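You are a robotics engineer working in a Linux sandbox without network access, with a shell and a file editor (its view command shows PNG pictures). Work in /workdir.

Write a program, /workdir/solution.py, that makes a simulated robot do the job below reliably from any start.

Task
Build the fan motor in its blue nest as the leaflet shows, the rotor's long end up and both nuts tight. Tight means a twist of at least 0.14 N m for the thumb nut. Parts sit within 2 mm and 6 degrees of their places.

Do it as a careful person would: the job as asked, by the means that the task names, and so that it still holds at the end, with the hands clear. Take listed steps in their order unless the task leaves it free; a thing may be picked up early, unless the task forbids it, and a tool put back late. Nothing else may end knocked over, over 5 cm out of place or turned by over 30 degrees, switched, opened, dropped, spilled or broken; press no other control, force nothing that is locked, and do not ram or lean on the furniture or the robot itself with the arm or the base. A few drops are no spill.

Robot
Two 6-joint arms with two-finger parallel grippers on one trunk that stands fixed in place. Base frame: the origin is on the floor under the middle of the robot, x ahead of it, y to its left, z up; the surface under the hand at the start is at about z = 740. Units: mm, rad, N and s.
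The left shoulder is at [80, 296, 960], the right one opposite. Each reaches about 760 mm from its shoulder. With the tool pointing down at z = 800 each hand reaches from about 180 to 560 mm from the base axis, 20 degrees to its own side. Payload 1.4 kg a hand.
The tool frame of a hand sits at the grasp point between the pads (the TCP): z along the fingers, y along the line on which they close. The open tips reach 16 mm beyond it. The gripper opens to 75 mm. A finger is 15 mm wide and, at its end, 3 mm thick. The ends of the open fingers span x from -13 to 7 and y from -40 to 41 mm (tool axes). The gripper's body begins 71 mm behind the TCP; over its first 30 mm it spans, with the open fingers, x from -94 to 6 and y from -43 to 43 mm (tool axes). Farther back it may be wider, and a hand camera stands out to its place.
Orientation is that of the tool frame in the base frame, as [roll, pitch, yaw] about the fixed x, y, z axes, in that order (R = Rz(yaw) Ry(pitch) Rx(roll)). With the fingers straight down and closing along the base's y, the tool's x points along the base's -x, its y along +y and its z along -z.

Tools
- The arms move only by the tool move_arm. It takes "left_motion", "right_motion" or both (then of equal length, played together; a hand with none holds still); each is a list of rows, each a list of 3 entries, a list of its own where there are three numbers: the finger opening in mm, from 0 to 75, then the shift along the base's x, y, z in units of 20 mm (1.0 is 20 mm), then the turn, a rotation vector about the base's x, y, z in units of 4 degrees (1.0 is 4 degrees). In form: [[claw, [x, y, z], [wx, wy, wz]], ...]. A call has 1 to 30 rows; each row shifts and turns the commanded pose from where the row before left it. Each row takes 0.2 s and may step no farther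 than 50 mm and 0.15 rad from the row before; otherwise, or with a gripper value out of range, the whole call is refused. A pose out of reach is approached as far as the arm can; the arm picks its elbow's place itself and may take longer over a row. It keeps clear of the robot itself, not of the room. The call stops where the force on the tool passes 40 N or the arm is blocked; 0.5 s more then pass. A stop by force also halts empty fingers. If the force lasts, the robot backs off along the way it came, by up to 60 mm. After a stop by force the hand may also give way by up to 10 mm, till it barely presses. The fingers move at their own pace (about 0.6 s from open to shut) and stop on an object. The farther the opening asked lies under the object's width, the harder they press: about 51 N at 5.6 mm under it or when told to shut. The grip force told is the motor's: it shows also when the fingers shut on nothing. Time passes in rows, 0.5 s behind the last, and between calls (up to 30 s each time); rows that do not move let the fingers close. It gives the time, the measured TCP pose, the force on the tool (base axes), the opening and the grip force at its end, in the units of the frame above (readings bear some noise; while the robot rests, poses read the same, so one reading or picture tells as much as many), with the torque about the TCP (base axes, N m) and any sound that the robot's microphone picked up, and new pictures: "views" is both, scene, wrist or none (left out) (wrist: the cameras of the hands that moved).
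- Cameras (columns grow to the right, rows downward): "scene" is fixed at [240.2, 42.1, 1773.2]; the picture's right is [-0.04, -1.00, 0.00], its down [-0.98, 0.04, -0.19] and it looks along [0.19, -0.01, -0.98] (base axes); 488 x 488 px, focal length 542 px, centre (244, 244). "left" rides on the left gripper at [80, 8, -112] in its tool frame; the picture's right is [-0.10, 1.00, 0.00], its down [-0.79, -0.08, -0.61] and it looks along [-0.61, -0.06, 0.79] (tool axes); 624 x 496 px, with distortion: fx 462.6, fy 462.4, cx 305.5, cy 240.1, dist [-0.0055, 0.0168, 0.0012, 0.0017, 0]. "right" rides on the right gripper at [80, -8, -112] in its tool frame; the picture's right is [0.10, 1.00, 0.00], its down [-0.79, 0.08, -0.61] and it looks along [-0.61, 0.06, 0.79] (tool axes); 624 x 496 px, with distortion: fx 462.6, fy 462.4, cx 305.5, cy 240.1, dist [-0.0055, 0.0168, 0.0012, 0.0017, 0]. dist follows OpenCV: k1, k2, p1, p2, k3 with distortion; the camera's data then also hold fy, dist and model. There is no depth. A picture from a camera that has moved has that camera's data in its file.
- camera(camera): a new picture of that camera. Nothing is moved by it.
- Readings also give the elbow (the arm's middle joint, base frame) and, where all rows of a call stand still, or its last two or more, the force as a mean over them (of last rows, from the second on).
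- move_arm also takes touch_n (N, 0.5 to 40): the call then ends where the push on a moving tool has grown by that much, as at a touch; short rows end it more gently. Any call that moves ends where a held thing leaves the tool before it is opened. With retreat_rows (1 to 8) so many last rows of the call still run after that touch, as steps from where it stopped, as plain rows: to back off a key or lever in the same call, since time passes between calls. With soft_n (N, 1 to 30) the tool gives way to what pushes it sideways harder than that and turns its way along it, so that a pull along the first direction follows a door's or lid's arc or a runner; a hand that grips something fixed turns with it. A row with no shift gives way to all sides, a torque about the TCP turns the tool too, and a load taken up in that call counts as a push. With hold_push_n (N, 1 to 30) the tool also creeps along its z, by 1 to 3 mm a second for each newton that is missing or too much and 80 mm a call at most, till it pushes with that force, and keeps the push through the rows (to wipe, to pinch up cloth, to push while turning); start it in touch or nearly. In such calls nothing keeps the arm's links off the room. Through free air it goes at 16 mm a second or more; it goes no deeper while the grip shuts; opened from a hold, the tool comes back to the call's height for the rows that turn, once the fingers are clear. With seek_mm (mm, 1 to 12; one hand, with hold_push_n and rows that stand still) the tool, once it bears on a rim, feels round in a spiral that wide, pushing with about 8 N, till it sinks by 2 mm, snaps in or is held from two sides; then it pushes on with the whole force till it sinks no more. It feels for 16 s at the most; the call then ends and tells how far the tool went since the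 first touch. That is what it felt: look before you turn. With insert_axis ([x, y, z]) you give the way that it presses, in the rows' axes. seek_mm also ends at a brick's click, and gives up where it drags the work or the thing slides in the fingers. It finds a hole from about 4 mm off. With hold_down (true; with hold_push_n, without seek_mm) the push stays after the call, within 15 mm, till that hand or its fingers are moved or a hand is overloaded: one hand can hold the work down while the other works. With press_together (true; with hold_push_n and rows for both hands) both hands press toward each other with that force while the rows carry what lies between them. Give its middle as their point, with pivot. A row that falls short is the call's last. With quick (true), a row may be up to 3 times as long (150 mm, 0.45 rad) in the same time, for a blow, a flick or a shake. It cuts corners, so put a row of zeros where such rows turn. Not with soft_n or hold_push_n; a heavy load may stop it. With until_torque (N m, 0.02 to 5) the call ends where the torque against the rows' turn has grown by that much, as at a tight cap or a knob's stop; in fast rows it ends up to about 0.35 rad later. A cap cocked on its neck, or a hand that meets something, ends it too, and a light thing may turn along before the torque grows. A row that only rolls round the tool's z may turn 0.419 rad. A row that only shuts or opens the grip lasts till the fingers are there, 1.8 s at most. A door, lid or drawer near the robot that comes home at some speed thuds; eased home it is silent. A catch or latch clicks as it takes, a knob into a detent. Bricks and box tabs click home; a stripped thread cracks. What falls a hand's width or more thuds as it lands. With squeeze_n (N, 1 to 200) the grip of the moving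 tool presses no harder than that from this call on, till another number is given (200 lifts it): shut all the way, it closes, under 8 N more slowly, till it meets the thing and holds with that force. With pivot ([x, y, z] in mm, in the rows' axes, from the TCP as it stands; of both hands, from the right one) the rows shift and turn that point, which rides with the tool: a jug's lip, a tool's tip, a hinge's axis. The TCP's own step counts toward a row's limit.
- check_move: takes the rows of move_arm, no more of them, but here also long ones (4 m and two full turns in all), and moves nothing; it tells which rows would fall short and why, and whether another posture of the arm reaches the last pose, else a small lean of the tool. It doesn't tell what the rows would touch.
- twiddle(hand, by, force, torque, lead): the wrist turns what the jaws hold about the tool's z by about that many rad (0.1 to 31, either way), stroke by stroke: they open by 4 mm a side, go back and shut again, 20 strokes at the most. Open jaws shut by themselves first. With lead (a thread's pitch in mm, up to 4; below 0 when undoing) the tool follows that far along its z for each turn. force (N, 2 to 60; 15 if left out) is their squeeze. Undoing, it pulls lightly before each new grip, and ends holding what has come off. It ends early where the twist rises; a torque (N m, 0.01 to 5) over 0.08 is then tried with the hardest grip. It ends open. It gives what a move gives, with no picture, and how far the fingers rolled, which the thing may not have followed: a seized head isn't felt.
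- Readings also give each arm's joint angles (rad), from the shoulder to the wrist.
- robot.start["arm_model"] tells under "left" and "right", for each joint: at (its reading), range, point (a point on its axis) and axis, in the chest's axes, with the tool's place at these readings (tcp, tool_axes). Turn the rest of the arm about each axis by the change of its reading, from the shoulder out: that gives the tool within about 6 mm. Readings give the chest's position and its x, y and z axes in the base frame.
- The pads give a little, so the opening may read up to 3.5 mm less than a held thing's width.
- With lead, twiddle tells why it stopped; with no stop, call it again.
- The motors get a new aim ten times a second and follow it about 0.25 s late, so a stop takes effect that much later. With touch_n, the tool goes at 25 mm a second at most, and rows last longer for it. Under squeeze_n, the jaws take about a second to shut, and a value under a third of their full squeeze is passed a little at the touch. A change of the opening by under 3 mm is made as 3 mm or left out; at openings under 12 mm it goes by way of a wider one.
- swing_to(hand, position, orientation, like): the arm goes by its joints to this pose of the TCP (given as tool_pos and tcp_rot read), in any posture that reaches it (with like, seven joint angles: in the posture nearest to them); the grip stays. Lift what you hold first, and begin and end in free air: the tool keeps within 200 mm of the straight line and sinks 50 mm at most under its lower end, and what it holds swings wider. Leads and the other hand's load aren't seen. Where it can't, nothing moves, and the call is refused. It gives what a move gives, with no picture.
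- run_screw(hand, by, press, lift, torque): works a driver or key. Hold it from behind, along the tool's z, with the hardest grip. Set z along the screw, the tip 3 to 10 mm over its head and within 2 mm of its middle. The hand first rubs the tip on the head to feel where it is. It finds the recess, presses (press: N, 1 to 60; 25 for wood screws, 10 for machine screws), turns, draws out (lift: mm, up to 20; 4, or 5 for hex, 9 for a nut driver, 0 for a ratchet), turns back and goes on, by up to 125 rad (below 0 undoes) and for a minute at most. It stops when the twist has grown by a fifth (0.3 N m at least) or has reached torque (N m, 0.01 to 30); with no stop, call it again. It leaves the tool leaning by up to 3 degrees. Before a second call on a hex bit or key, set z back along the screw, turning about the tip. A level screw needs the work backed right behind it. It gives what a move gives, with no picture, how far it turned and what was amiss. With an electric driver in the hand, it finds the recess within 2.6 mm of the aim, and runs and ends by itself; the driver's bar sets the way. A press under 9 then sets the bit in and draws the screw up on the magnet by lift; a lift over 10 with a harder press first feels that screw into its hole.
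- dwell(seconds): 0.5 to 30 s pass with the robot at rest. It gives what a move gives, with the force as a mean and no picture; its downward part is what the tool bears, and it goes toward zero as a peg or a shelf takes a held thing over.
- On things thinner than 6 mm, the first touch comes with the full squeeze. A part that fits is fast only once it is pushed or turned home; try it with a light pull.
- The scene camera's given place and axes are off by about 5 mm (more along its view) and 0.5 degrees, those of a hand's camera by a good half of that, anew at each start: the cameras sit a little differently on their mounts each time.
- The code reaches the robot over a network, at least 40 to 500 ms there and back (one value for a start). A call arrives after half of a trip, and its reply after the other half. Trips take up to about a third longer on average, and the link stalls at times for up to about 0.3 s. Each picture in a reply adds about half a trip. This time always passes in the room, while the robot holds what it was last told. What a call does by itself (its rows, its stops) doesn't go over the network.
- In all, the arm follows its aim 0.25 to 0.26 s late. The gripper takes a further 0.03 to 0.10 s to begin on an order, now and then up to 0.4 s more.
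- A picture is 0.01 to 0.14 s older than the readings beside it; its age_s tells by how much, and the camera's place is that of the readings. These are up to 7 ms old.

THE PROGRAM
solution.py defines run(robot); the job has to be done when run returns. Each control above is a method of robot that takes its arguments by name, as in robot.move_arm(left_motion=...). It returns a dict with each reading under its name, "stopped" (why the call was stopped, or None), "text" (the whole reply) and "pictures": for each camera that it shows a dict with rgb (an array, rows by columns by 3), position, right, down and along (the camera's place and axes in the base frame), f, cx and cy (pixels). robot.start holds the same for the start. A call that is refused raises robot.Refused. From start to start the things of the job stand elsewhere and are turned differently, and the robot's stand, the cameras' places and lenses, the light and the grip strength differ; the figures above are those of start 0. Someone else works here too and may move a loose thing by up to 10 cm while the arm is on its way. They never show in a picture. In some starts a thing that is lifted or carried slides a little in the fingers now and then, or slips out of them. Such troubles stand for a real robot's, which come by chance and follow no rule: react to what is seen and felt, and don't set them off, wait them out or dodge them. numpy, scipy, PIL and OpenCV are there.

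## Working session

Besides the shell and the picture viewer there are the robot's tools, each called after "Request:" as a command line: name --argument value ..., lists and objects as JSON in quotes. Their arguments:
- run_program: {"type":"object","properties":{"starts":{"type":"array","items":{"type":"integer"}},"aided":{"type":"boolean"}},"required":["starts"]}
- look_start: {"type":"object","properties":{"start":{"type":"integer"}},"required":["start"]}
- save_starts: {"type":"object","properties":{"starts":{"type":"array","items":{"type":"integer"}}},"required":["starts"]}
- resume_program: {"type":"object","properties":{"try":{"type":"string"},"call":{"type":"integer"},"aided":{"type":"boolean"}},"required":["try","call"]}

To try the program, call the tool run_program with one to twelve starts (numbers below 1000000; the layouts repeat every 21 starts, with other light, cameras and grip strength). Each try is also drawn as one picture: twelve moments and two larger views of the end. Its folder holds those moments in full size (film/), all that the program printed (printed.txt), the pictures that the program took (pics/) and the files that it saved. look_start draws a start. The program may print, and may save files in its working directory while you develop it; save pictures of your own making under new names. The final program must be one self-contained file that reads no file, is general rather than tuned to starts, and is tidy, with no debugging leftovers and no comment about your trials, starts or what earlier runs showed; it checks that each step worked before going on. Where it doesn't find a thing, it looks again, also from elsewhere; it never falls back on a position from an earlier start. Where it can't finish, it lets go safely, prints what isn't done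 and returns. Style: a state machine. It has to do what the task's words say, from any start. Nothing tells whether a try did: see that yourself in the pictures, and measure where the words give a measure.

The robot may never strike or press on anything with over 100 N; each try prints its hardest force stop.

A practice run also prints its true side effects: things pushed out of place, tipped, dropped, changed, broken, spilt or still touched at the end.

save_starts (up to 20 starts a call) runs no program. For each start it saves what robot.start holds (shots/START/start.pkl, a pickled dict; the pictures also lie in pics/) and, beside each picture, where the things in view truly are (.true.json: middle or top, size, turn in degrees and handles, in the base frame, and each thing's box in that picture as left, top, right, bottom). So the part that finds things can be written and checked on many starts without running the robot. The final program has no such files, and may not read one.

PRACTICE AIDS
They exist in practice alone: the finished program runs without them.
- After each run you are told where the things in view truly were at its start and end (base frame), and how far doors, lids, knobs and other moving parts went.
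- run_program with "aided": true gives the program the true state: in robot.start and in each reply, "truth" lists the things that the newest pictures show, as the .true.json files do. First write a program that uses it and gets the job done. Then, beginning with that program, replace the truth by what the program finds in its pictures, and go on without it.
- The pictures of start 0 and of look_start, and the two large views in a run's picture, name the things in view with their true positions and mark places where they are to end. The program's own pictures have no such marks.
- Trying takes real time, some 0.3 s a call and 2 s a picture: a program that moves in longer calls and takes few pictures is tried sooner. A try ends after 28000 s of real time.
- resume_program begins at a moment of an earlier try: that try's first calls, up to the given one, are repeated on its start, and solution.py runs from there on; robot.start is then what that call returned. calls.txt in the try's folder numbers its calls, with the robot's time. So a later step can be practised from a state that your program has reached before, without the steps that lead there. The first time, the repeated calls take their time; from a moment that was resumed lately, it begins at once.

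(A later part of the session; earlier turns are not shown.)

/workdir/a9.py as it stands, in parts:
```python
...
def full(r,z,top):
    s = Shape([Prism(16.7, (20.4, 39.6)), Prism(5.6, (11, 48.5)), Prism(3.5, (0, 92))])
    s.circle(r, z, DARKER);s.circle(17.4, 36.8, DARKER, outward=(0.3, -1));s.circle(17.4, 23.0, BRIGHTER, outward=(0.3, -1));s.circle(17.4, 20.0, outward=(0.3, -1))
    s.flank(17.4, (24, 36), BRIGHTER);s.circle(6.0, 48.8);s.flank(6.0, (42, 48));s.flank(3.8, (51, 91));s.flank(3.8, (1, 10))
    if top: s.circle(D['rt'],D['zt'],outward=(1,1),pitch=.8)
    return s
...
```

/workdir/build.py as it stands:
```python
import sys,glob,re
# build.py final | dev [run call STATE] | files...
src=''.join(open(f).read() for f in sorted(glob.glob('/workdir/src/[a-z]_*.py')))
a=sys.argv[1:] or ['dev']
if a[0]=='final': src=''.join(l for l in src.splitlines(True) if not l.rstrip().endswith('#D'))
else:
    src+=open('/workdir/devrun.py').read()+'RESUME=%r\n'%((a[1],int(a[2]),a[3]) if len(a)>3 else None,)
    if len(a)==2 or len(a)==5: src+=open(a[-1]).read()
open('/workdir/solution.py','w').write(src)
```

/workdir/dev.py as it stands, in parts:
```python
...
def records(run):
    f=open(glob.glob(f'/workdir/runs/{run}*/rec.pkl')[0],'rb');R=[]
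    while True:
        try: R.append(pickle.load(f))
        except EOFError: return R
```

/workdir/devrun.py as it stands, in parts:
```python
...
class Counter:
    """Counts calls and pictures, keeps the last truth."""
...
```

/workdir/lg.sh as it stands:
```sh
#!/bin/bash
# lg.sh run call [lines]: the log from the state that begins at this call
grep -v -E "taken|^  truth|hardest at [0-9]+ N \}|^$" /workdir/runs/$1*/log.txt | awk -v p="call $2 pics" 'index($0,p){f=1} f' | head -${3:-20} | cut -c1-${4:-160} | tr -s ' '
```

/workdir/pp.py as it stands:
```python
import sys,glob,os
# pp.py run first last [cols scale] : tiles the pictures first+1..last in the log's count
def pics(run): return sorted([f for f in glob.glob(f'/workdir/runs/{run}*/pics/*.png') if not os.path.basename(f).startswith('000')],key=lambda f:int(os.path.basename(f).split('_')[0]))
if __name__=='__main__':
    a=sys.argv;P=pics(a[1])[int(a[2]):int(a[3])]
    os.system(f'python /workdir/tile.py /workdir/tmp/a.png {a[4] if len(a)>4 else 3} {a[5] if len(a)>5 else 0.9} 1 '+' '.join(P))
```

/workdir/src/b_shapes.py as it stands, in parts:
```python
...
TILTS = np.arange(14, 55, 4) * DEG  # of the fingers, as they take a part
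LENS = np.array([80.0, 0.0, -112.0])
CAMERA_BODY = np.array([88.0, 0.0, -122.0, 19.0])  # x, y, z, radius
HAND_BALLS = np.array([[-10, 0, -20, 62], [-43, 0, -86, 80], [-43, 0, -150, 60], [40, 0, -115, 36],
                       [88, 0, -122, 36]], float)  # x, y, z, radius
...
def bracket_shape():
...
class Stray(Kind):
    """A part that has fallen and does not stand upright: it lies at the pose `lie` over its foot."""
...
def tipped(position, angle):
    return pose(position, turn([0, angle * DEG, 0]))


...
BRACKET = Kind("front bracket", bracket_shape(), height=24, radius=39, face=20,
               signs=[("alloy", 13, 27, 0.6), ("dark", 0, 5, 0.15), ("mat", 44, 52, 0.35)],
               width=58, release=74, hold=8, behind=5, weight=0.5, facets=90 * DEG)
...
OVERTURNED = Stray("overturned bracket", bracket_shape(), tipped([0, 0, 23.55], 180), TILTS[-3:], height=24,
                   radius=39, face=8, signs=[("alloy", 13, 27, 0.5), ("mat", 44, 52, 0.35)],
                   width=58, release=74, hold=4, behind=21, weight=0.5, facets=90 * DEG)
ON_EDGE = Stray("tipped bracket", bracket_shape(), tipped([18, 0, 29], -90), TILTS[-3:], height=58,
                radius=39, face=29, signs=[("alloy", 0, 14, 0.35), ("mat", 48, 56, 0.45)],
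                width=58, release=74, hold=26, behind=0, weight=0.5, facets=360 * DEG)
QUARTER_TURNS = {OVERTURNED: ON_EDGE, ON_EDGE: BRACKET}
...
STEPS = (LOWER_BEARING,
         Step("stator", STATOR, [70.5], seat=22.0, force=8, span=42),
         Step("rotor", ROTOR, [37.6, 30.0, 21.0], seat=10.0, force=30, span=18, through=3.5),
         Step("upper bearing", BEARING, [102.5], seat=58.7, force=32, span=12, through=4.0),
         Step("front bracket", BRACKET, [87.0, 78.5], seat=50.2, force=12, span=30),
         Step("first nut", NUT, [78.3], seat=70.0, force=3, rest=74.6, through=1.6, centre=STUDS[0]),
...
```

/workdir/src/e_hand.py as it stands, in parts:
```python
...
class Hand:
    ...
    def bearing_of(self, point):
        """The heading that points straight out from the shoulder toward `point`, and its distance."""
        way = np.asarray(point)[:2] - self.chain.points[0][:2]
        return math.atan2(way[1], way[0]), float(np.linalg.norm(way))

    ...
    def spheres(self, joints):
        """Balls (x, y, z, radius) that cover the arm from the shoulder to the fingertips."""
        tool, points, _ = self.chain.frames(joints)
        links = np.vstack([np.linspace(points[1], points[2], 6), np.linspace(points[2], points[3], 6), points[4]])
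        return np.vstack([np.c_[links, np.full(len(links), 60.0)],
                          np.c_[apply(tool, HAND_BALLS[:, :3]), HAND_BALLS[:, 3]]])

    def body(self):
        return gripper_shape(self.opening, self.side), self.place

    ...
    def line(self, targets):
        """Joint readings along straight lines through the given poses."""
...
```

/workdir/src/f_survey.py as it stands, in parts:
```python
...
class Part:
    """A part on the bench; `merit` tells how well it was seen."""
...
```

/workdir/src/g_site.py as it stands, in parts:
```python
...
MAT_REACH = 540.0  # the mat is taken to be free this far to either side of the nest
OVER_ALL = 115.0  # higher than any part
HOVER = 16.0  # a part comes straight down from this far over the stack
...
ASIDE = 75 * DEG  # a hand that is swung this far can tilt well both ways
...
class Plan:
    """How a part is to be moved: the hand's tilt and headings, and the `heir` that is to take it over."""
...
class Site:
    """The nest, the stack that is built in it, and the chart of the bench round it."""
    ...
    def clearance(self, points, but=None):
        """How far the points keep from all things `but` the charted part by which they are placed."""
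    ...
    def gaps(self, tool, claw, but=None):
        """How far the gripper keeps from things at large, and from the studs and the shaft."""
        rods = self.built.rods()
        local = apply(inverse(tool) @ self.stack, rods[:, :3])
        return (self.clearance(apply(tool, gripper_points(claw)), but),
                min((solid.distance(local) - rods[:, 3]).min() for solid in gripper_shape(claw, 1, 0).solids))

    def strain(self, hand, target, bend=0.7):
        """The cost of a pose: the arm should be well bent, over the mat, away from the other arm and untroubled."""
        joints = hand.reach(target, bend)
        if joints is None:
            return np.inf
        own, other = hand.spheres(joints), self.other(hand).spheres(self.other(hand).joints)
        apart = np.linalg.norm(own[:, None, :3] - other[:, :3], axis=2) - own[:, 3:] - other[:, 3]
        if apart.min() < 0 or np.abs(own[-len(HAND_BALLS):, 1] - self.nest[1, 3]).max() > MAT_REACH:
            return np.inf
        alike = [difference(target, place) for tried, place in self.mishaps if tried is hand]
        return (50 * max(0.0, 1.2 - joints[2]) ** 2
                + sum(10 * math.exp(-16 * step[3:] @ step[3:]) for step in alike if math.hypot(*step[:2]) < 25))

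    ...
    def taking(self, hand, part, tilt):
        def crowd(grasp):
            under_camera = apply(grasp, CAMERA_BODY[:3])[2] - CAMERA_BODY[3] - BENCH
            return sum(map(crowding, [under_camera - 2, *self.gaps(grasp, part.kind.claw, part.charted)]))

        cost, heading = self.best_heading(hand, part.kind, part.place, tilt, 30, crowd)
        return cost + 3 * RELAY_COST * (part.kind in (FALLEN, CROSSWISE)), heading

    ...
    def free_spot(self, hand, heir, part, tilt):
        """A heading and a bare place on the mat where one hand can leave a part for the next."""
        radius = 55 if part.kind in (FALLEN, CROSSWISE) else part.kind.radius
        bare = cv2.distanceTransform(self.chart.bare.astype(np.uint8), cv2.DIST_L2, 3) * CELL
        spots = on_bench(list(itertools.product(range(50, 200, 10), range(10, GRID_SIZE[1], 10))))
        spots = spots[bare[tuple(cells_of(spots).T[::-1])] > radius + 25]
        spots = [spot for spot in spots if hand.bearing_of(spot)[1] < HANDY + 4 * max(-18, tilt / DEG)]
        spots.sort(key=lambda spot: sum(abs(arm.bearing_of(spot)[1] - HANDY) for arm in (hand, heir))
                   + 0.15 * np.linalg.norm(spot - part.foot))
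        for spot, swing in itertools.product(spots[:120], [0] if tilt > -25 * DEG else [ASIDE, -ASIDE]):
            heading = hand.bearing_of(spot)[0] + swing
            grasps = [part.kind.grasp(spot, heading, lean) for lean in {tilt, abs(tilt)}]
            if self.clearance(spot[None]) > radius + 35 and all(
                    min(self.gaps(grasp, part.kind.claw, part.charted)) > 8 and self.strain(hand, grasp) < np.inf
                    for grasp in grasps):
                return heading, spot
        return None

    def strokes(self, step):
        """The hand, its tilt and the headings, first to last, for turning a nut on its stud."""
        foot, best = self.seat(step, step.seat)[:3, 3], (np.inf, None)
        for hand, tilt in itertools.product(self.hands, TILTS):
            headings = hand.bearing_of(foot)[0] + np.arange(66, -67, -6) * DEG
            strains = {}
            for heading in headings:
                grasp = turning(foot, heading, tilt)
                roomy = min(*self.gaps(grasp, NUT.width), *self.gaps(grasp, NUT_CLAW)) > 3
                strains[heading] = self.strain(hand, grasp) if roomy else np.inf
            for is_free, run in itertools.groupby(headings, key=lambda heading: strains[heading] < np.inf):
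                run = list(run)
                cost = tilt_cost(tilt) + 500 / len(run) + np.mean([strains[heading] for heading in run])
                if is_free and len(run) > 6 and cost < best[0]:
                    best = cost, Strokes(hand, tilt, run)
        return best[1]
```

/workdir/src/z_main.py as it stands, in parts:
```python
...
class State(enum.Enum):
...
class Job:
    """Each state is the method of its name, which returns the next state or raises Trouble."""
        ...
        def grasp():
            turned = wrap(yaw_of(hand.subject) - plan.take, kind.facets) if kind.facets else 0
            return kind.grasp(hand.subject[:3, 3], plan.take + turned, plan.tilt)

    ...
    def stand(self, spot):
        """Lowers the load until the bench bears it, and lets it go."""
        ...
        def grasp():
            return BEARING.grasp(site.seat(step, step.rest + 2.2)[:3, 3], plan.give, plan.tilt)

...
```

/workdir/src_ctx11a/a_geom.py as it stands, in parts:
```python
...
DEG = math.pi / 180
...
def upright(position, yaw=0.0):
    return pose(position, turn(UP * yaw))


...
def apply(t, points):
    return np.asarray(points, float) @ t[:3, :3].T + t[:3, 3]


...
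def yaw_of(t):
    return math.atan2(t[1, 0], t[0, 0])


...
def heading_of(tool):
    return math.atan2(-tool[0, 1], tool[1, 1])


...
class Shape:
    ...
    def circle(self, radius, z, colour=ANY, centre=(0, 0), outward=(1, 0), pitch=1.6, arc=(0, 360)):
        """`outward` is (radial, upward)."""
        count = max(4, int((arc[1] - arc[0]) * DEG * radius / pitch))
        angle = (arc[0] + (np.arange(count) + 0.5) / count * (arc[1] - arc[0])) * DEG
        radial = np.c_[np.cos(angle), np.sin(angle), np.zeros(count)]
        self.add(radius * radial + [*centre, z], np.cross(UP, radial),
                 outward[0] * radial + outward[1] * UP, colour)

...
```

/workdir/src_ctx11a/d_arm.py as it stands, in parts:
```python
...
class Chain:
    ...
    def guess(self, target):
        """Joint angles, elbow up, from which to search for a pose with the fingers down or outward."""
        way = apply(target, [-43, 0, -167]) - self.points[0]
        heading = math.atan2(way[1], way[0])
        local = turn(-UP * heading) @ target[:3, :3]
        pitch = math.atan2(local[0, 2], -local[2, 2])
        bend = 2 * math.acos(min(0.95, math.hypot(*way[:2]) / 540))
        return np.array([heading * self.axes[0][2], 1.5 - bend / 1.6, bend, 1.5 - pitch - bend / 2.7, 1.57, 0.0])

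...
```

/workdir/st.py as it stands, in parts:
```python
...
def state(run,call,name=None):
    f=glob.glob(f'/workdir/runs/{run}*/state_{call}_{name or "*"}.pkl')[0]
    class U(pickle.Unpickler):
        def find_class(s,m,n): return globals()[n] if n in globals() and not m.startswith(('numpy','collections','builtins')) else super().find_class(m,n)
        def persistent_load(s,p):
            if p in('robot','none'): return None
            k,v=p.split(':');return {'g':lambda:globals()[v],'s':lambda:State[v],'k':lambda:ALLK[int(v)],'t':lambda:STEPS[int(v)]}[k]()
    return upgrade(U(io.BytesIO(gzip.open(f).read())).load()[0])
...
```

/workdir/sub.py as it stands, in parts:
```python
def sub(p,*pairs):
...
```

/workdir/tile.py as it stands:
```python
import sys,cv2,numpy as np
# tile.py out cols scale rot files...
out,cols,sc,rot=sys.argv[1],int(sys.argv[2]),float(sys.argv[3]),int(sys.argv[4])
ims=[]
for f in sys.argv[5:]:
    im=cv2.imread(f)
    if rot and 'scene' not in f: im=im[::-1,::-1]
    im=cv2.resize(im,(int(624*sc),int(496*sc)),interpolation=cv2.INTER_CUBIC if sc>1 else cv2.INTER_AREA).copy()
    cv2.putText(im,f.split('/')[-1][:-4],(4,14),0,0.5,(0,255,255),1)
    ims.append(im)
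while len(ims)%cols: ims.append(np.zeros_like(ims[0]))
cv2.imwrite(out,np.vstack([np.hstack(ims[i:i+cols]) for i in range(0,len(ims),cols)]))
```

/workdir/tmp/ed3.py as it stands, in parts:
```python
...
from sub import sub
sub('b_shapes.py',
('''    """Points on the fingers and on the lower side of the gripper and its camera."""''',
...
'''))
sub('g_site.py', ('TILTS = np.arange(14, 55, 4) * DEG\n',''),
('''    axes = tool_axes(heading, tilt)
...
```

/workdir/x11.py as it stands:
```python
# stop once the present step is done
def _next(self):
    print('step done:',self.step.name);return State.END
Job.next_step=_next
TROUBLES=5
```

```bash
cd /workdir && python - <<'EOF'
import pickle,numpy as np,collections,re,cv2,glob
D=pickle.load(open(glob.glob('runs/077*/body.pkl')[0],'rb'))
print(collections.Counter(re.sub(r'[-\d.]+','#',d[6])[:110] for d in D).most_common(6))
im=np.full((900,1200,3),255,np.uint8)
for d in D:
    c=(0,0,255) if "robot's body" in d[6] else (255,0,0) if 'short' in d[6] and 'meet' in d[6] else (0,160,0)
    w=d[5][11:13];w=w[w[:,0].argmin()]
    cv2.circle(im,(int(600-w[1]),int(420-1.5*w[0])),3,c,-1)
    if abs(w[1])<330: cv2.circle(im,(int(200+3*w[0]),int(880-2*(w[2]-850))),3,c,-1)
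for x in range(0,260,50): cv2.line(im,(0,int(420-1.5*x)),(1200,int(420-1.5*x)),(200,200,200));cv2.putText(im,str(x),(0,int(420-1.5*x)),0,.5,0);cv2.line(im,(200+3*x,460),(200+3*x,900),(200,200,200));cv2.putText(im,str(x),(200+3*x,895),0,.5,0)
for y in range(-500,501,100): cv2.putText(im,str(y),(600-y,445),0,.5,0)
for z in range(850,1060,50): cv2.putText(im,str(z),(140,880-2*(z-850)),0,.5,0)
cv2.imwrite('tmp/a.png',im)
B=np.array(["robot's body" in d[6] for d in D])
for i in range(11,18):
    x=np.array([d[5][i,0] for d in D]);print(i,x[B].max().round(),(x[~B]<x[B].max()).sum())
print(B.sum())
EOF
```

```text
[('every row is in reach', 380), ("right hand would fall short: row # (row #: the arm would meet the robot's body; short by # mm and # rad; no cl", 59), ("left hand would fall short: row # (row #: the arm would meet the robot's body; short by # mm and # rad; no cle", 52), ('left hand would fall short: row # (row #: the arm would meet the other arm; short by # mm and # rad; another p', 3), ("right hand would fall short: row # (row #: the arm would meet the robot's body; short by # mm and # rad; anoth", 2), ("right hand would fall short: row #, # (row #: the arm would meet the robot's body; short by # mm and # rad; no", 1)]
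11 269.0 307
12 302.0 259
13 313.0 178
14 302.0 195
15 283.0 257
16 240.0 176
17 259.0 370
116
```

View /workdir/tmp/a.png

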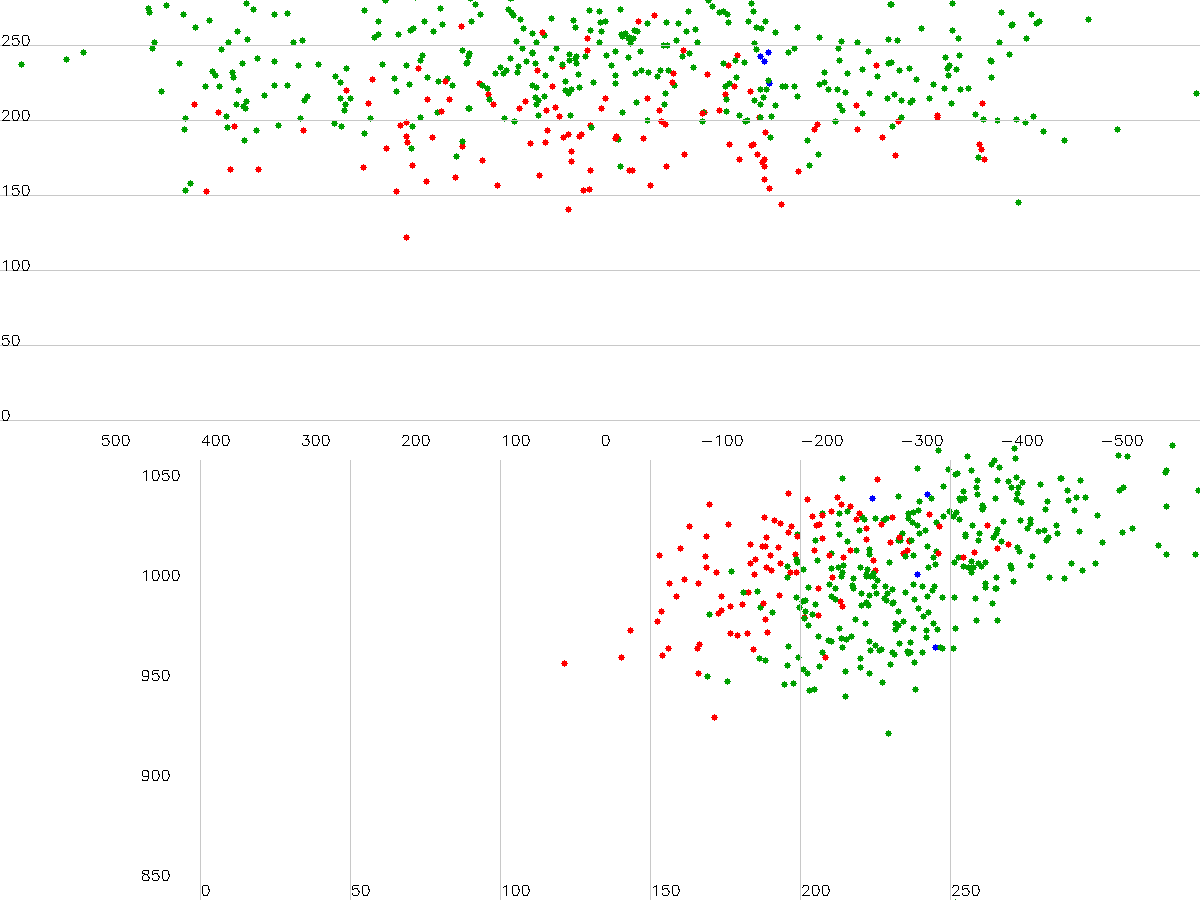

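```bash
cd /workdir && python - <<'EOF'
import pickle,numpy as np,glob
D=pickle.load(open(glob.glob('runs/077*/body.pkl')[0],'rb'))
B=np.array(["robot's body" in d[6] for d in D]);S=np.array([d[5] for d in D])
x=(S[:,11:,0]-S[:,11:,3]);i=x.argmin(1);m=x.min(1)
for lo in range(60,240,15):
    k=(m>=lo)&(m<lo+15);print(lo,k.sum(),B[k].sum())
for k in np.argsort(-m*B)[:8]: print(m[k].round(),i[k]+11,S[k,i[k]+11].round(),round(D[k][3]*57.3),D[k][6][28:110])
print('free')
for k in np.argsort(m+1000*B)[:8]: print(m[k].round(),i[k]+11,S[k,i[k]+11].round(),round(D[k][3]*57.3))
EOF
grep -l "robot's body" runs/0[567]*/log.txt
```

```text
60 1 1
75 17 15
90 22 20
105 47 36
120 56 32
135 81 12
150 93 0
165 94 0
180 65 0
195 24 0
210 0 0
225 0 0
148.0 17 [184. 185. 852.  36.] 34 row 4 (row 4: the arm would meet the robot's body; short by 5.0 mm and 0.017 rad; 
145.0 17 [181. -90. 811.  36.] 50  row 4 (row 4: the arm would meet the robot's body; short by 9.0 mm and 0.087 rad;
144.0 17 [180. 346. 818.  36.] 34 row 4 (row 4: the arm would meet the robot's body; short by 11.0 mm and 0.035 rad;
143.0 11 [ 203. -338. 1036.   60.] 34  row 4 (row 4: the arm would meet the robot's body; short by 3.0 mm and 0.017 rad;
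141.0 17 [ 177. -169.  840.   36.] 40 row 4 (row 4: the arm would meet the robot's body; short by 7.0 mm and 0.017 rad; 
141.0 17 [ 177. -134.  819.   36.] 46 row 4 (row 4: the arm would meet the robot's body; short by 7.0 mm and 0.017 rad; 
140.0 17 [ 176. -116.  861.   36.] 18 row 4 (row 4: the arm would meet the robot's body; short by 6.0 mm and 0.0 rad; no
139.0 14 [219. 116. 832.  80.] -40 row 4 (row 4: the arm would meet the robot's body; short by 10.0 mm and 0.105 rad;
free
81.0 17 [117. 452. 832.  36.] 46
82.0 17 [ 118. -453.  774.   36.] 54
98.0 11 [ 158.  410. 1019.   60.] 50
104.0 17 [140. 481. 835.  36.] 26
109.0 11 [169. -20. 952.  60.] 54
110.0 11 [ 170. -209.  983.   60.] 54
113.0 17 [ 149. -541.  796.   36.] 50
114.0 17 [ 150. -480.  811.   36.] 40
runs/076_start149/log.txt
```

```bash
cd /workdir && python - <<'EOF'
from sub import sub
sub('g_site.py',
('''        """The cost of a pose: the arm should be well bent, over the mat, away from the other arm and untroubled."""''',
 '''        """The cost of a pose: the arm should be well bent, over the mat, clear of the robot and untroubled."""'''),
('''        if apart.min() < 0 or np.abs(own[-len(HAND_BALLS):, 1] - self.nest[1, 3]).max() > MAT_REACH:
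''','''        x, y, _, radius = own[-len(HAND_BALLS) - 2:].T
        if apart.min() < 0 or (x - radius).min() < TRUNK or np.abs(y - self.nest[1, 3]).max() > MAT_REACH:
'''),
('''OVER_ALL = 115.0''','''TRUNK = 152.0  # the robot keeps its hands this far ahead of its middle
OVER_ALL = 115.0'''),
('''            grasps = [part.kind.grasp(spot, heading, lean) for lean in {tilt, abs(tilt)}]
''','''            grasps = [part.kind.grasp(spot, heading, lean) for lean in tilts]
'''),
('''        bare = cv2.distanceTransform(self.chart.bare''','''        tilts = (tilt, ON_EDGE.tilts[-1]) if part.kind is ON_EDGE else (tilt,)
        bare = cv2.distanceTransform(self.chart.bare'''))
EOF
python build.py dev 075_start149 239 TURN_OVER x11.py
```

```text
(no output)
```

Request:
resume_program --try "075_start149" --call 239 --aided true

```text
start 149: the program ran to its end; ended at 710 s after 77 calls; force stops 0; side effects: none; picture: runs/078_start149/film.png
truly, at the start (base frame, mm): ball bearing middle [653.0, -1.0, 743.0], turned -92.0 degrees; ball bearing middle [451.0, 244.0, 743.0], turned 97.0 degrees; wound stator middle [550.0, 179.0, 758.0], turned 141.0 degrees; rotor middle [651.0, 152.0, 786.0], turned 0.0 degrees; front motor bracket middle [400.0, -45.0, 752.0], turned 44.0 degrees; thumb nut middle [461.0, 170.0, 746.0], turned -140.0 degrees; thumb nut middle [542.0, -231.0, 746.0], turned 5.0 degrees; rear motor bracket middle [535.0, 40.0, 783.0], turned -90.0 degrees
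truly, at the end (base frame, mm): wound stator middle [535.0, 39.0, 780.0], turned 180.0 degrees; rotor middle [535.0, 39.0, 796.0], turned -14.0 degrees; front motor bracket middle [535.0, 39.0, 802.0], turned 90.0 degrees; thumb nut middle [461.0, 170.0, 746.0], turned -140.0 degrees; thumb nut middle [542.0, -231.0, 746.0], turned 5.0 degrees; rear motor bracket middle [535.0, 40.0, 783.0], turned -90.0 degrees; motor leaflet middle [789.0, 18.0, 873.0], turned -90.0 degrees
step done: front bracket
```

```bash
cd /workdir && ./lg.sh 078 239 44 170 | grep -v "RECOVER\|CHECK\|on stack"
```

```text
== TURN_OVER front bracket call 239 pics 0 t 0 real 0
== SET_DOWN front bracket call 239 pics 0 t 0 real 0
 stand [0.32 1.06 1.46 0.29 0.03 0. ]
 stand [0.27 0.92 1.15 0.33 0.02 0. ]
 slid [ 1.78 0.4 1.45 -0.29 2.66 -0.15][h0.85] stood [ 0.07 2.06 1.43 1.09 -0.15 0. ]
== SURVEY front bracket call 249 pics 1 t 528.6 real 22
 chart [('thumb nut', 541.0, -226.0), ('thumb nut', 460.0, 175.0), ('tipped bracket', 320.0, 40.0, -121, np.float64(0.38))]
 plan left 48.1 [319.65 40.22 740. ] [ 46. -120.52 0. ] left 58
== PICK front bracket call 271 pics 19 t 618.3 real 110
 see 0.93 [-1.79 -1.21 -0.12 0.24 -0.25 -0.72] miss [11.04 19.75 45.44 0.36 0.3 0.5 ]
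 see 0.9 [ 1.32 1.45 -0.11 0.19 -0.11 0.25] miss [ 2.38 4.22 15.4 -0.07 -0.15 0.24]
 see 0.9 [ 0.21 0.24 0.08 0.11 -0.09 0.05] miss [-0.02 -0.54 4.51 -0.12 -0.19 -0.08]
 see 0.92 [ 0.12 0.25 -0.3 0.07 -0.03 0.02] miss [-0.4 -0.12 0.67 -0.02 -0.02 -0.07]
 closed 57.0 [26.25 0.22 34.77]
[h0.87] at [26.45 0.12 34.24]
== TURN_OVER front bracket call 279 pics 24 t 634.1 real 121
== SET_DOWN front bracket call 279 pics 24 t 634.1 real 121
 { 282 the left forearm leant on something, up to 12 N }
 { 283 the left forearm leant on something, up to 17 N }
 stand [-1.46 -0.35 27.65 0.65 0.88 -0. ]
 { 284 the left forearm leant on something, up to 16 N }
[h0.87] stood [-1.52 -0.97 27.65 0.35 0.17 0. ]
== SURVEY front bracket call 288 pics 25 t 655.8 real 165
 chart [('front bracket', 318.0, 49.0), ('thumb nut', 460.0, 175.0), ('thumb nut', 542.0, -226.0)]
 plan left 13.6 [318. 48.91 740. ] [ 26. -76.29 -0.15] None 58
== PICK front bracket call 294 pics 30 t 668.7 real 174
 see 0.91 [-1.04 -0.26 0.27 -0.11 0.06 0.03] miss [-4.08 19.2 41.89 0.33 0.5 0.53]
 see 0.91 [ 0.01 -0.5 0.2 -0.04 0.02 -0.01] miss [-1.59 3.14 26.02 0.12 0.47 0.21]
 see 0.87 [-0.02 0.17 0.2 -0.06 0.01 0.01] miss [ 0.49 0.91 4.73 0.11 -0.09 0.11]
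 see 0.88 [-0.25 0.17 -0.22 -0.02 0.04 0.01] miss [0.33 0.29 0.57 0.1 0.09 0.05]
 closed 57.0 [ 7.02 0.17 26.27]
[h0.90] at [ 6.99 0.09 26.07]
== INSERT front bracket call 302 pics 35 t 682.8 real 184
[h0.84][0.98/43][0.79/427] hover (3.7163561967422925, 121.58973659463777)
[h0.86][0.83/65][0.78/453] -> [97.] [ 0.1 -0.2 -0.3] [ 1.1 -1.4 97.6] 
[h0.86][0.84/70][0.81/434] -> [90.] [ 0. -0.3 -0.2] [ 1.2 -1.2 91.4] 
[h0.83][0.83/86][0.81/442] -> [88. 83.5] [ 0.3 -0.1 0.4] [-0.4 0.6 81.9] 
[h0.84][0.81/83][0.71/365] -> [79.5 75. ] [ 0.1 -0.3 0.2] [ 0.2 0.2 74.1] 
[h0.86][0.95/92][0.65/274] -> [64.09] [-0. -0.3 0.3] [ 0.7 -0.2 65.2] 
[h0.86][0.92/103][0.76/252] -> [55.23] [ 0.1 -0.2 -0.1] [ 0.5 -0.1 56.3] -0.34169466256906844
[h0.85][0.92/124][0.72/240] -> [48.7] [ 0.1 -0.2 0.5] [ 0.5 0.2 50.6] -0.6497092266763275
== RELEASE front bracket call 310 pics 43 t 701.2 real 213
 pushed 5.649709226676327 [-0.9, 1.3, 5.2]
```

```bash
cd /workdir && ls runs/078_start149/film; python - <<'EOF'
from st import *
R=[r for r in records('078') if r['what']=='move' and 279<r['n']<=288]
job=state('078',288,'SURVEY');h=job.hand
for r in R: print(r['n'],r['tool'][:3,3],heading_of(r['tool'])/DEG,r['force'],r['time'],r['joints'])
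print(h.spheres(R[3]['joints'])[5:].round())
EOF
python pp.py 078 24 25 1 1.2
```

```text
00_505s.png
01_534s.png
02_534s.png
03_567s.png
04_602s.png
05_602s.png
06_634s.png
07_634s.png
08_669s.png
09_704s.png
10_704s.png
11_710s.png
280 [318.51  53.29 840.21] 10.514667053834627 [3.1, -0.3, -1.3] 641.4 [0.46 0.94 1.32 1.3  0.94 0.4 ]
281 [328.22  45.89 791.23] 29.349837238686103 [-1.9, -0.5, 1.2] 643.5 [0.45 1.12 1.23 1.31 0.98 0.82]
282 [330.43  46.59 791.85] 29.792248389713688 [-10.2, 2.8, 5.7] 645.1 [0.44 1.13 1.2  1.33 0.98 0.82]
283 [330.88  46.14 792.21] 29.88316096987085 [-6.8, 1.8, 8.5] 649.7 [0.45 1.14 1.19 1.34 0.98 0.82]
284 [330.63  46.2  792.66] 29.83738058628895 [2.6, -1.1, -2.3] 651.1 [0.44 1.13 1.21 1.32 0.98 0.82]
285 [330.6   45.71 792.01] 30.085810129166113 [-5.4, 2.1, 3.2] 652.4 [0.44 1.13 1.21 1.32 0.97 0.82]
286 [330.13  44.92 792.72] 30.175769391955573 [0.4, 0.1, 0.2] 653.2 [0.45 1.13 1.21 1.32 0.97 0.83]
287 [330.09  44.92 792.72] 30.147425723110306 [1.6, -0.4, -0.6] 654.2 [0.45 1.13 1.21 1.32 0.97 0.83]
288 [331.73  43.89 831.22] 30.22900300688616 [0.8, 0.4, -1.7] 655.8 [0.45 1.04 1.21 1.4  0.97 0.83]
[[ 295.  188. 1070.   60.]
 [ 295.  188. 1070.   60.]
 [ 334.  169. 1045.   60.]
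 [ 374.  150. 1020.   60.]
 [ 413.  132.  995.   60.]
 [ 453.  113.  970.   60.]
 [ 492.   94.  945.   60.]
 [ 489.   95.  861.   60.]
 [ 347.   50.  800.   62.]
 [ 408.   84.  824.   80.]
 [ 448.  104.  870.   60.]
 [ 376.   61.  903.   36.]
 [ 351.   45.  941.   36.]]
```

View /workdir/tmp/a.png

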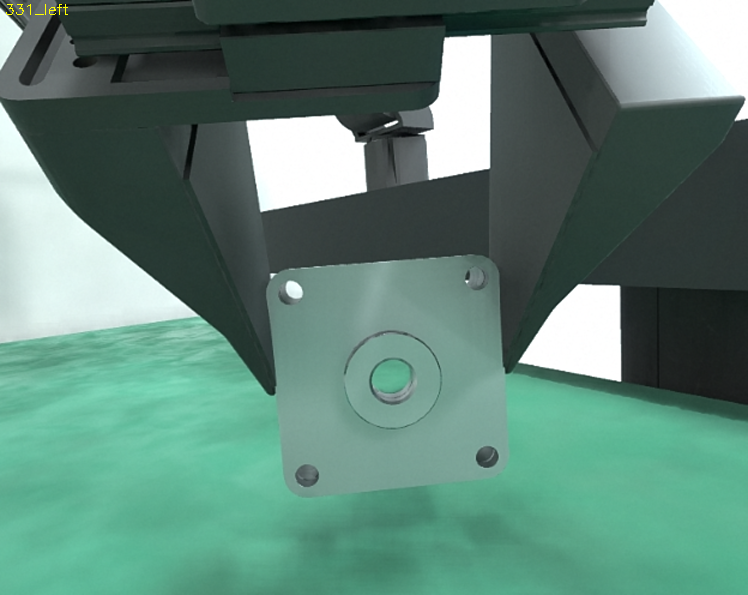

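```bash
cd /workdir && grep -l "leant" runs/0[4567]*/log.txt; python - <<'EOF'
from sub import sub
sub('b_shapes.py',('''LENS = np.array([80.0, 0.0, -112.0])
''','''LENS = np.array([80.0, 0.0, -112.0])
WRIST = np.array([-43.0, 0.0, -167.0])
'''))
sub('d_arm.py',('apply(target, [-43, 0, -167])','apply(target, WRIST)'))
sub('g_site.py',(('''        for spot, swing in itertools.product(spots[:120]''','''    def strokes('''),
'''        def is_free(grasp):
            return (self.clearance(apply(grasp, WRIST[None])) > 85
                    and min(self.gaps(grasp, part.kind.claw, part.charted)) > 8 and self.strain(hand, grasp) < np.inf)

        for spot, swing in itertools.product(spots[:120], [0] if tilt > -25 * DEG else [ASIDE, -ASIDE]):
            heading = hand.bearing_of(spot)[0] + swing
            if (self.clearance(spot[None]) > radius + 35
                    and all(is_free(part.kind.grasp(spot, heading, lean)) for lean in tilts)):
                return heading, spot
        return None

'''),('''part.foot))
        def is_free''','''part.foot))

        def is_free'''))
EOF
cat > x13.py <<'EOF'
# overturns the bracket by two reverse quarter turns, to practise righting it
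import random
_init=Job.__init__
def init(self,robot):
    _init(self,robot);self.steps=[STEPS[4]]+list(STEPS[:4])+list(STEPS[5:]);self.flips=0
Job.__init__=init
_EDGE2=Stray("tipped bracket", bracket_shape(), tipped([-18, 0, 29], 90), TILTS[-3:], height=58,radius=39, face=29, signs=[],width=58, release=74, hold=26, behind=0, weight=0.5, facets=360 * DEG)
ALLK=ALLK+(_EDGE2,)
_grips=Part.grips
def grips(self):
    if PHASE[0]==0 and self.kind is ON_EDGE: return [Part(_EDGE2,upright(self.foot,yaw_of(self.place)+math.pi),self.merit,self)]
    return _grips(self)
Part.grips=grips
PHASE=[0]
QUARTER_TURNS.update({BRACKET:_EDGE2,_EDGE2:OVERTURNED});BRACKET.tilts=TILTS[-3:]
_plan=Site.plan
def plan(self,step,parts,may_relay):
    if parts[0].kind is OVERTURNED and PHASE[0]==0: PHASE[0]=1;del QUARTER_TURNS[BRACKET];BRACKET.tilts=TILTS;print('overturned',end=' ')
    if PHASE[0]==0:
        (c,take),h,t=min(((self.taking(h,parts[0],t),h,t) for h in self.hands for t in TILTS[-2:]),key=lambda x:x[0][0])
        return Plan(c,h,parts[0],t,take,heir=h) if c<np.inf else None
    return _plan(self,step,parts,may_relay)
Site.plan=plan
_fs=Site.free_spot
def fs(self,hand,heir,part,tilt):
    return _fs(self,hand,heir,Part(ON_EDGE,part.place,0) if part.kind is _EDGE2 else Part(BRACKET,part.place,0) if PHASE[0]==0 else part,tilt)
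Site.free_spot=fs
def _insert(self):
    print('righted at call',self.robot.n);self.plan.give=self.plan.take;self.stand(self.plan.part.foot);return State.END
Job.insert=_insert
_rc=Job.recover
def _rec_(self):
    print('<<%d %s>>'%(self.robot.n,self.trouble[:50]),end=' ');return _rc(self)
Job.recover=_rec_
TROUBLES=2
EOF
python build.py dev x13.py
```

```text
runs/078_start149/log.txt
```

Request:
run_program --starts '[126,127,129,130,131,132,135,136]' --aided true

```text
start 126: the program ran to its end; ended at 631 s after 183 calls; force stops 0; side effects: none; picture: runs/079_start126/film.png
truly, at the start (base frame, mm): ball bearing middle [375.0, 290.0, 743.0], turned 59.0 degrees; ball bearing middle [471.0, 242.0, 743.0], turned 153.0 degrees; wound stator middle [564.0, 305.0, 758.0], turned -24.0 degrees; rotor middle [667.0, 159.0, 786.0], turned -28.0 degrees; front motor bracket middle [454.0, -231.0, 752.0], turned 71.0 degrees; thumb nut middle [640.0, 85.0, 746.0], turned -143.0 degrees; thumb nut middle [513.0, -36.0, 746.0], turned 20.0 degrees; rear motor bracket middle [535.0, 90.0, 783.0], turned -90.0 degrees
truly, at the end (base frame, mm): ball bearing middle [375.0, 290.0, 743.0], turned 59.0 degrees; ball bearing middle [471.0, 242.0, 743.0], turned 153.0 degrees; wound stator middle [564.0, 305.0, 758.0], turned -24.0 degrees; rotor middle [667.0, 159.0, 786.0], turned -28.0 degrees; front motor bracket middle [310.0, 36.0, 769.0], turned 149.0 degrees; thumb nut middle [640.0, 85.0, 746.0], turned -143.0 degrees; thumb nut middle [513.0, -36.0, 746.0], turned 20.0 degrees
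<<91 the front bracket is no longer where it was>> overturned <<157 no front bracket is to be seen on the bench>> Not done: front bracket, lower bearing, stator, rotor, upper bearing, first nut, second nut. Last trouble: the front bracket does not come to stand within reach.
<<180 the front bracket does not come to stand within re>>

start 127: the program ran to its end; ended at 404 s after 133 calls; force stops 0; side effects: mo front is still touched; picture: runs/079_start127/film.png
truly, at the start (base frame, mm): ball bearing middle [447.0, 117.0, 743.0], turned 10.0 degrees; ball bearing middle [554.0, 414.0, 743.0], turned 34.0 degrees; wound stator middle [650.0, 172.0, 758.0], turned -180.0 degrees; rotor middle [419.0, 237.0, 786.0], turned -60.0 degrees; front motor bracket middle [553.0, -96.0, 752.0], turned 109.0 degrees; thumb nut middle [331.0, 111.0, 746.0], turned -154.0 degrees; thumb nut middle [543.0, -180.0, 746.0], turned -48.0 degrees; rear motor bracket middle [535.0, 190.0, 783.0], turned -90.0 degrees
truly, at the end (base frame, mm): ball bearing middle [447.0, 117.0, 743.0], turned 10.0 degrees; ball bearing middle [554.0, 414.0, 743.0], turned 34.0 degrees; wound stator middle [650.0, 172.0, 758.0], turned -180.0 degrees; rotor middle [419.0, 237.0, 786.0], turned -60.0 degrees; front motor bracket middle [416.0, -234.0, 781.0], turned 173.0 degrees; rear motor bracket middle [535.0, 190.0, 783.0], turned -90.0 degrees
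<<92 the front bracket is no longer where it was>> overturned <<129 a pose is out of the left arm's reach>> Not done: front bracket, lower bearing, stator, rotor, upper bearing, first nut, second nut. Last trouble: a pose is out of the left arm's reach.
<<131 a pose is out of the left arm's reach>> The left hand stays where it is: a pose is out of the left arm's reach.

start 129: the program ran to its end; ended at 480 s after 172 calls; force stops 0; side effects: none; picture: runs/079_start129/film.png
truly, at the start (base frame, mm): ball bearing middle [472.0, 294.0, 743.0], turned -137.0 degrees; ball bearing middle [496.0, -4.0, 743.0], turned 70.0 degrees; wound stator middle [631.0, 168.0, 758.0], turned -161.0 degrees; rotor middle [515.0, -62.0, 786.0], turned -133.0 degrees; front motor bracket middle [390.0, -64.0, 752.0], turned 76.0 degrees; thumb nut middle [582.0, 289.0, 746.0], turned -27.0 degrees; thumb nut middle [424.0, 184.0, 746.0], turned -149.0 degrees; rear motor bracket middle [535.0, 140.0, 783.0], turned -90.0 degrees
truly, at the end (base frame, mm): ball bearing middle [472.0, 294.0, 743.0], turned -137.0 degrees; ball bearing middle [496.0, -4.0, 743.0], turned 70.0 degrees; wound stator middle [631.0, 168.0, 758.0], turned -161.0 degrees; rotor middle [515.0, -62.0, 786.0], turned -133.0 degrees; front motor bracket middle [316.0, 42.0, 752.0], turned -30.0 degrees; thumb nut middle [582.0, 289.0, 746.0], turned -27.0 degrees; thumb nut middle [424.0, 184.0, 746.0], turned -149.0 degrees; rear motor bracket middle [535.0, 140.0, 783.0], turned -90.0 degrees
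<<122 the front bracket does not come to stand within re>> <<145 the front bracket does not come to stand within re>> Not done: front bracket, lower bearing, stator, rotor, upper bearing, first nut, second nut. Last trouble: the front bracket does not come to stand within reach.
<<169 the front bracket does not come to stand within re>>

start 130: the program ran to its end; ended at 573 s after 186 calls; force stops 0; side effects: none; picture: runs/079_start130/film.png
truly, at the start (base frame, mm): ball bearing middle [394.0, -120.0, 743.0], turned -128.0 degrees; ball bearing middle [458.0, 155.0, 743.0], turned -105.0 degrees; wound stator middle [564.0, 141.0, 758.0], turned 31.0 degrees; rotor middle [668.0, 31.0, 786.0], turned 56.0 degrees; front motor bracket middle [362.0, -219.0, 752.0], turned 57.0 degrees; thumb nut middle [449.0, -50.0, 746.0], turned -62.0 degrees; thumb nut middle [336.0, -56.0, 746.0], turned -129.0 degrees; rear motor bracket middle [535.0, -10.0, 783.0], turned -90.0 degrees
truly, at the end (base frame, mm): ball bearing middle [394.0, -120.0, 743.0], turned -128.0 degrees; ball bearing middle [458.0, 155.0, 743.0], turned -105.0 degrees; wound stator middle [564.0, 141.0, 758.0], turned 31.0 degrees; rotor middle [668.0, 31.0, 786.0], turned 56.0 degrees; front motor bracket middle [411.0, -355.0, 769.0], turned -111.0 degrees; thumb nut middle [449.0, -50.0, 746.0], turned -62.0 degrees; thumb nut middle [336.0, -56.0, 746.0], turned -129.0 degrees; rear motor bracket middle [535.0, -10.0, 783.0], turned -90.0 degrees
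overturned <<136 the front bracket does not come to stand within re>> <<160 the front bracket does not come to stand within re>> Not done: front bracket, lower bearing, stator, rotor, upper bearing, first nut, second nut. Last trouble: the front bracket does not come to stand within reach.
<<183 the front bracket does not come to stand within re>>

start 131: the program ran to its end; ended at 306 s after 112 calls; force stops 0; side effects: mo front is still touched; picture: runs/079_start131/film.png
truly, at the start (base frame, mm): ball bearing middle [431.0, -84.0, 743.0], turned 134.0 degrees; ball bearing middle [648.0, 218.0, 743.0], turned 31.0 degrees; wound stator middle [393.0, 3.0, 758.0], turned -178.0 degrees; rotor middle [619.0, 61.0, 786.0], turned 45.0 degrees; front motor bracket middle [424.0, -304.0, 752.0], turned -109.0 degrees; thumb nut middle [655.0, -30.0, 746.0], turned -157.0 degrees; thumb nut middle [518.0, -383.0, 746.0], turned 24.0 degrees; rear motor bracket middle [535.0, -10.0, 783.0], turned -90.0 degrees
truly, at the end (base frame, mm): ball bearing middle [431.0, -84.0, 743.0], turned 134.0 degrees; ball bearing middle [648.0, 218.0, 743.0], turned 31.0 degrees; wound stator middle [393.0, 3.0, 758.0], turned -178.0 degrees; rotor middle [619.0, 61.0, 786.0], turned 45.0 degrees; front motor bracket middle [387.0, 153.0, 789.0], turned -37.0 degrees; thumb nut middle [655.0, -30.0, 746.0], turned -157.0 degrees; thumb nut middle [518.0, -383.0, 746.0], turned 24.0 degrees; rear motor bracket middle [535.0, -10.0, 783.0], turned -90.0 degrees
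overturned <<106 a pose is out of the right arm's reach>> <<108 a pose is out of the right arm's reach>> Not done: front bracket, lower bearing, stator, rotor, upper bearing, first nut, second nut. Last trouble: a pose is out of the right arm's reach.
<<110 a pose is out of the right arm's reach>> The right hand stays where it is: a pose is out of the right arm's reach.

start 132: the program ran to its end; ended at 412 s after 131 calls; force stops 0; side effects: none; picture: runs/079_start132/film.png
truly, at the start (base frame, mm): ball bearing middle [424.0, -34.0, 743.0], turned -44.0 degrees; ball bearing middle [519.0, 102.0, 743.0], turned 67.0 degrees; wound stator middle [565.0, 215.0, 758.0], turned -113.0 degrees; rotor middle [461.0, 23.0, 786.0], turned -98.0 degrees; front motor bracket middle [548.0, -287.0, 752.0], turned -144.0 degrees; thumb nut middle [431.0, 91.0, 746.0], turned -148.0 degrees; thumb nut middle [600.0, 130.0, 746.0], turned 106.0 degrees; rear motor bracket middle [585.0, -10.0, 783.0], turned -90.0 degrees
truly, at the end (base frame, mm): 
<<91 the front bracket is no longer where it was>> <<110 the front bracket is no longer where it was>> Not done: front bracket, lower bearing, stator, rotor, upper bearing, first nut, second nut. Last trouble: the front bracket is no longer where it was.
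<<128 the front bracket is no longer where it was>>

start 135: the program ran to its end; ended at 640 s after 188 calls; force stops 0; side effects: none; picture: runs/079_start135/film.png
truly, at the start (base frame, mm): ball bearing middle [436.0, 452.0, 743.0], turned 1.0 degrees; ball bearing middle [483.0, 100.0, 743.0], turned 41.0 degrees; wound stator middle [662.0, 44.0, 758.0], turned 40.0 degrees; rotor middle [470.0, 44.0, 786.0], turned -138.0 degrees; front motor bracket middle [371.0, 148.0, 752.0], turned -74.0 degrees; thumb nut middle [579.0, 288.0, 746.0], turned -91.0 degrees; thumb nut middle [662.0, -103.0, 746.0], turned 128.0 degrees; rear motor bracket middle [535.0, 190.0, 783.0], turned -90.0 degrees
truly, at the end (base frame, mm): ball bearing middle [436.0, 452.0, 743.0], turned 1.0 degrees; ball bearing middle [483.0, 100.0, 743.0], turned 41.0 degrees; wound stator middle [662.0, 44.0, 758.0], turned 40.0 degrees; rotor middle [470.0, 44.0, 786.0], turned -138.0 degrees; front motor bracket middle [392.0, -128.0, 769.0], turned -163.0 degrees; thumb nut middle [579.0, 288.0, 746.0], turned -91.0 degrees; thumb nut middle [662.0, -103.0, 746.0], turned 128.0 degrees; rear motor bracket middle [535.0, 190.0, 783.0], turned -90.0 degrees
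overturned <<138 the front bracket does not come to stand within re>> <<162 the front bracket does not come to stand within re>> Not done: front bracket, lower bearing, stator, rotor, upper bearing, first nut, second nut. Last trouble: the front bracket does not come to stand within reach.
<<185 the front bracket does not come to stand within re>>

start 136: the program ran to its end; ended at 404 s after 145 calls; force stops 0; side effects: none; picture: runs/079_start136/film.png
truly, at the start (base frame, mm): ball bearing middle [447.0, 14.0, 743.0], turned -66.0 degrees; ball bearing middle [522.0, 347.0, 743.0], turned 114.0 degrees; wound stator middle [660.0, 298.0, 758.0], turned 90.0 degrees; rotor middle [377.0, 37.0, 786.0], turned -85.0 degrees; front motor bracket middle [386.0, 133.0, 752.0], turned 27.0 degrees; thumb nut middle [391.0, 314.0, 746.0], turned 116.0 degrees; thumb nut middle [504.0, -53.0, 746.0], turned 100.0 degrees; rear motor bracket middle [535.0, 190.0, 783.0], turned -90.0 degrees
truly, at the end (base frame, mm): ball bearing middle [447.0, 14.0, 743.0], turned -66.0 degrees; ball bearing middle [522.0, 347.0, 743.0], turned 114.0 degrees; wound stator middle [660.0, 298.0, 758.0], turned 90.0 degrees; rotor middle [377.0, 37.0, 786.0], turned -85.0 degrees; front motor bracket middle [374.0, -109.0, 752.0], turned 43.0 degrees; thumb nut middle [391.0, 314.0, 746.0], turned 116.0 degrees; thumb nut middle [504.0, -53.0, 746.0], turned 100.0 degrees; rear motor bracket middle [535.0, 190.0, 783.0], turned -90.0 degrees
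<<113 the front bracket does not come to stand within re>> <<128 the front bracket does not come to stand within re>> Not done: front bracket, lower bearing, stator, rotor, upper bearing, first nut, second nut. Last trouble: the front bracket does not come to stand within reach.
<<143 the front bracket does not come to stand within re>>
```

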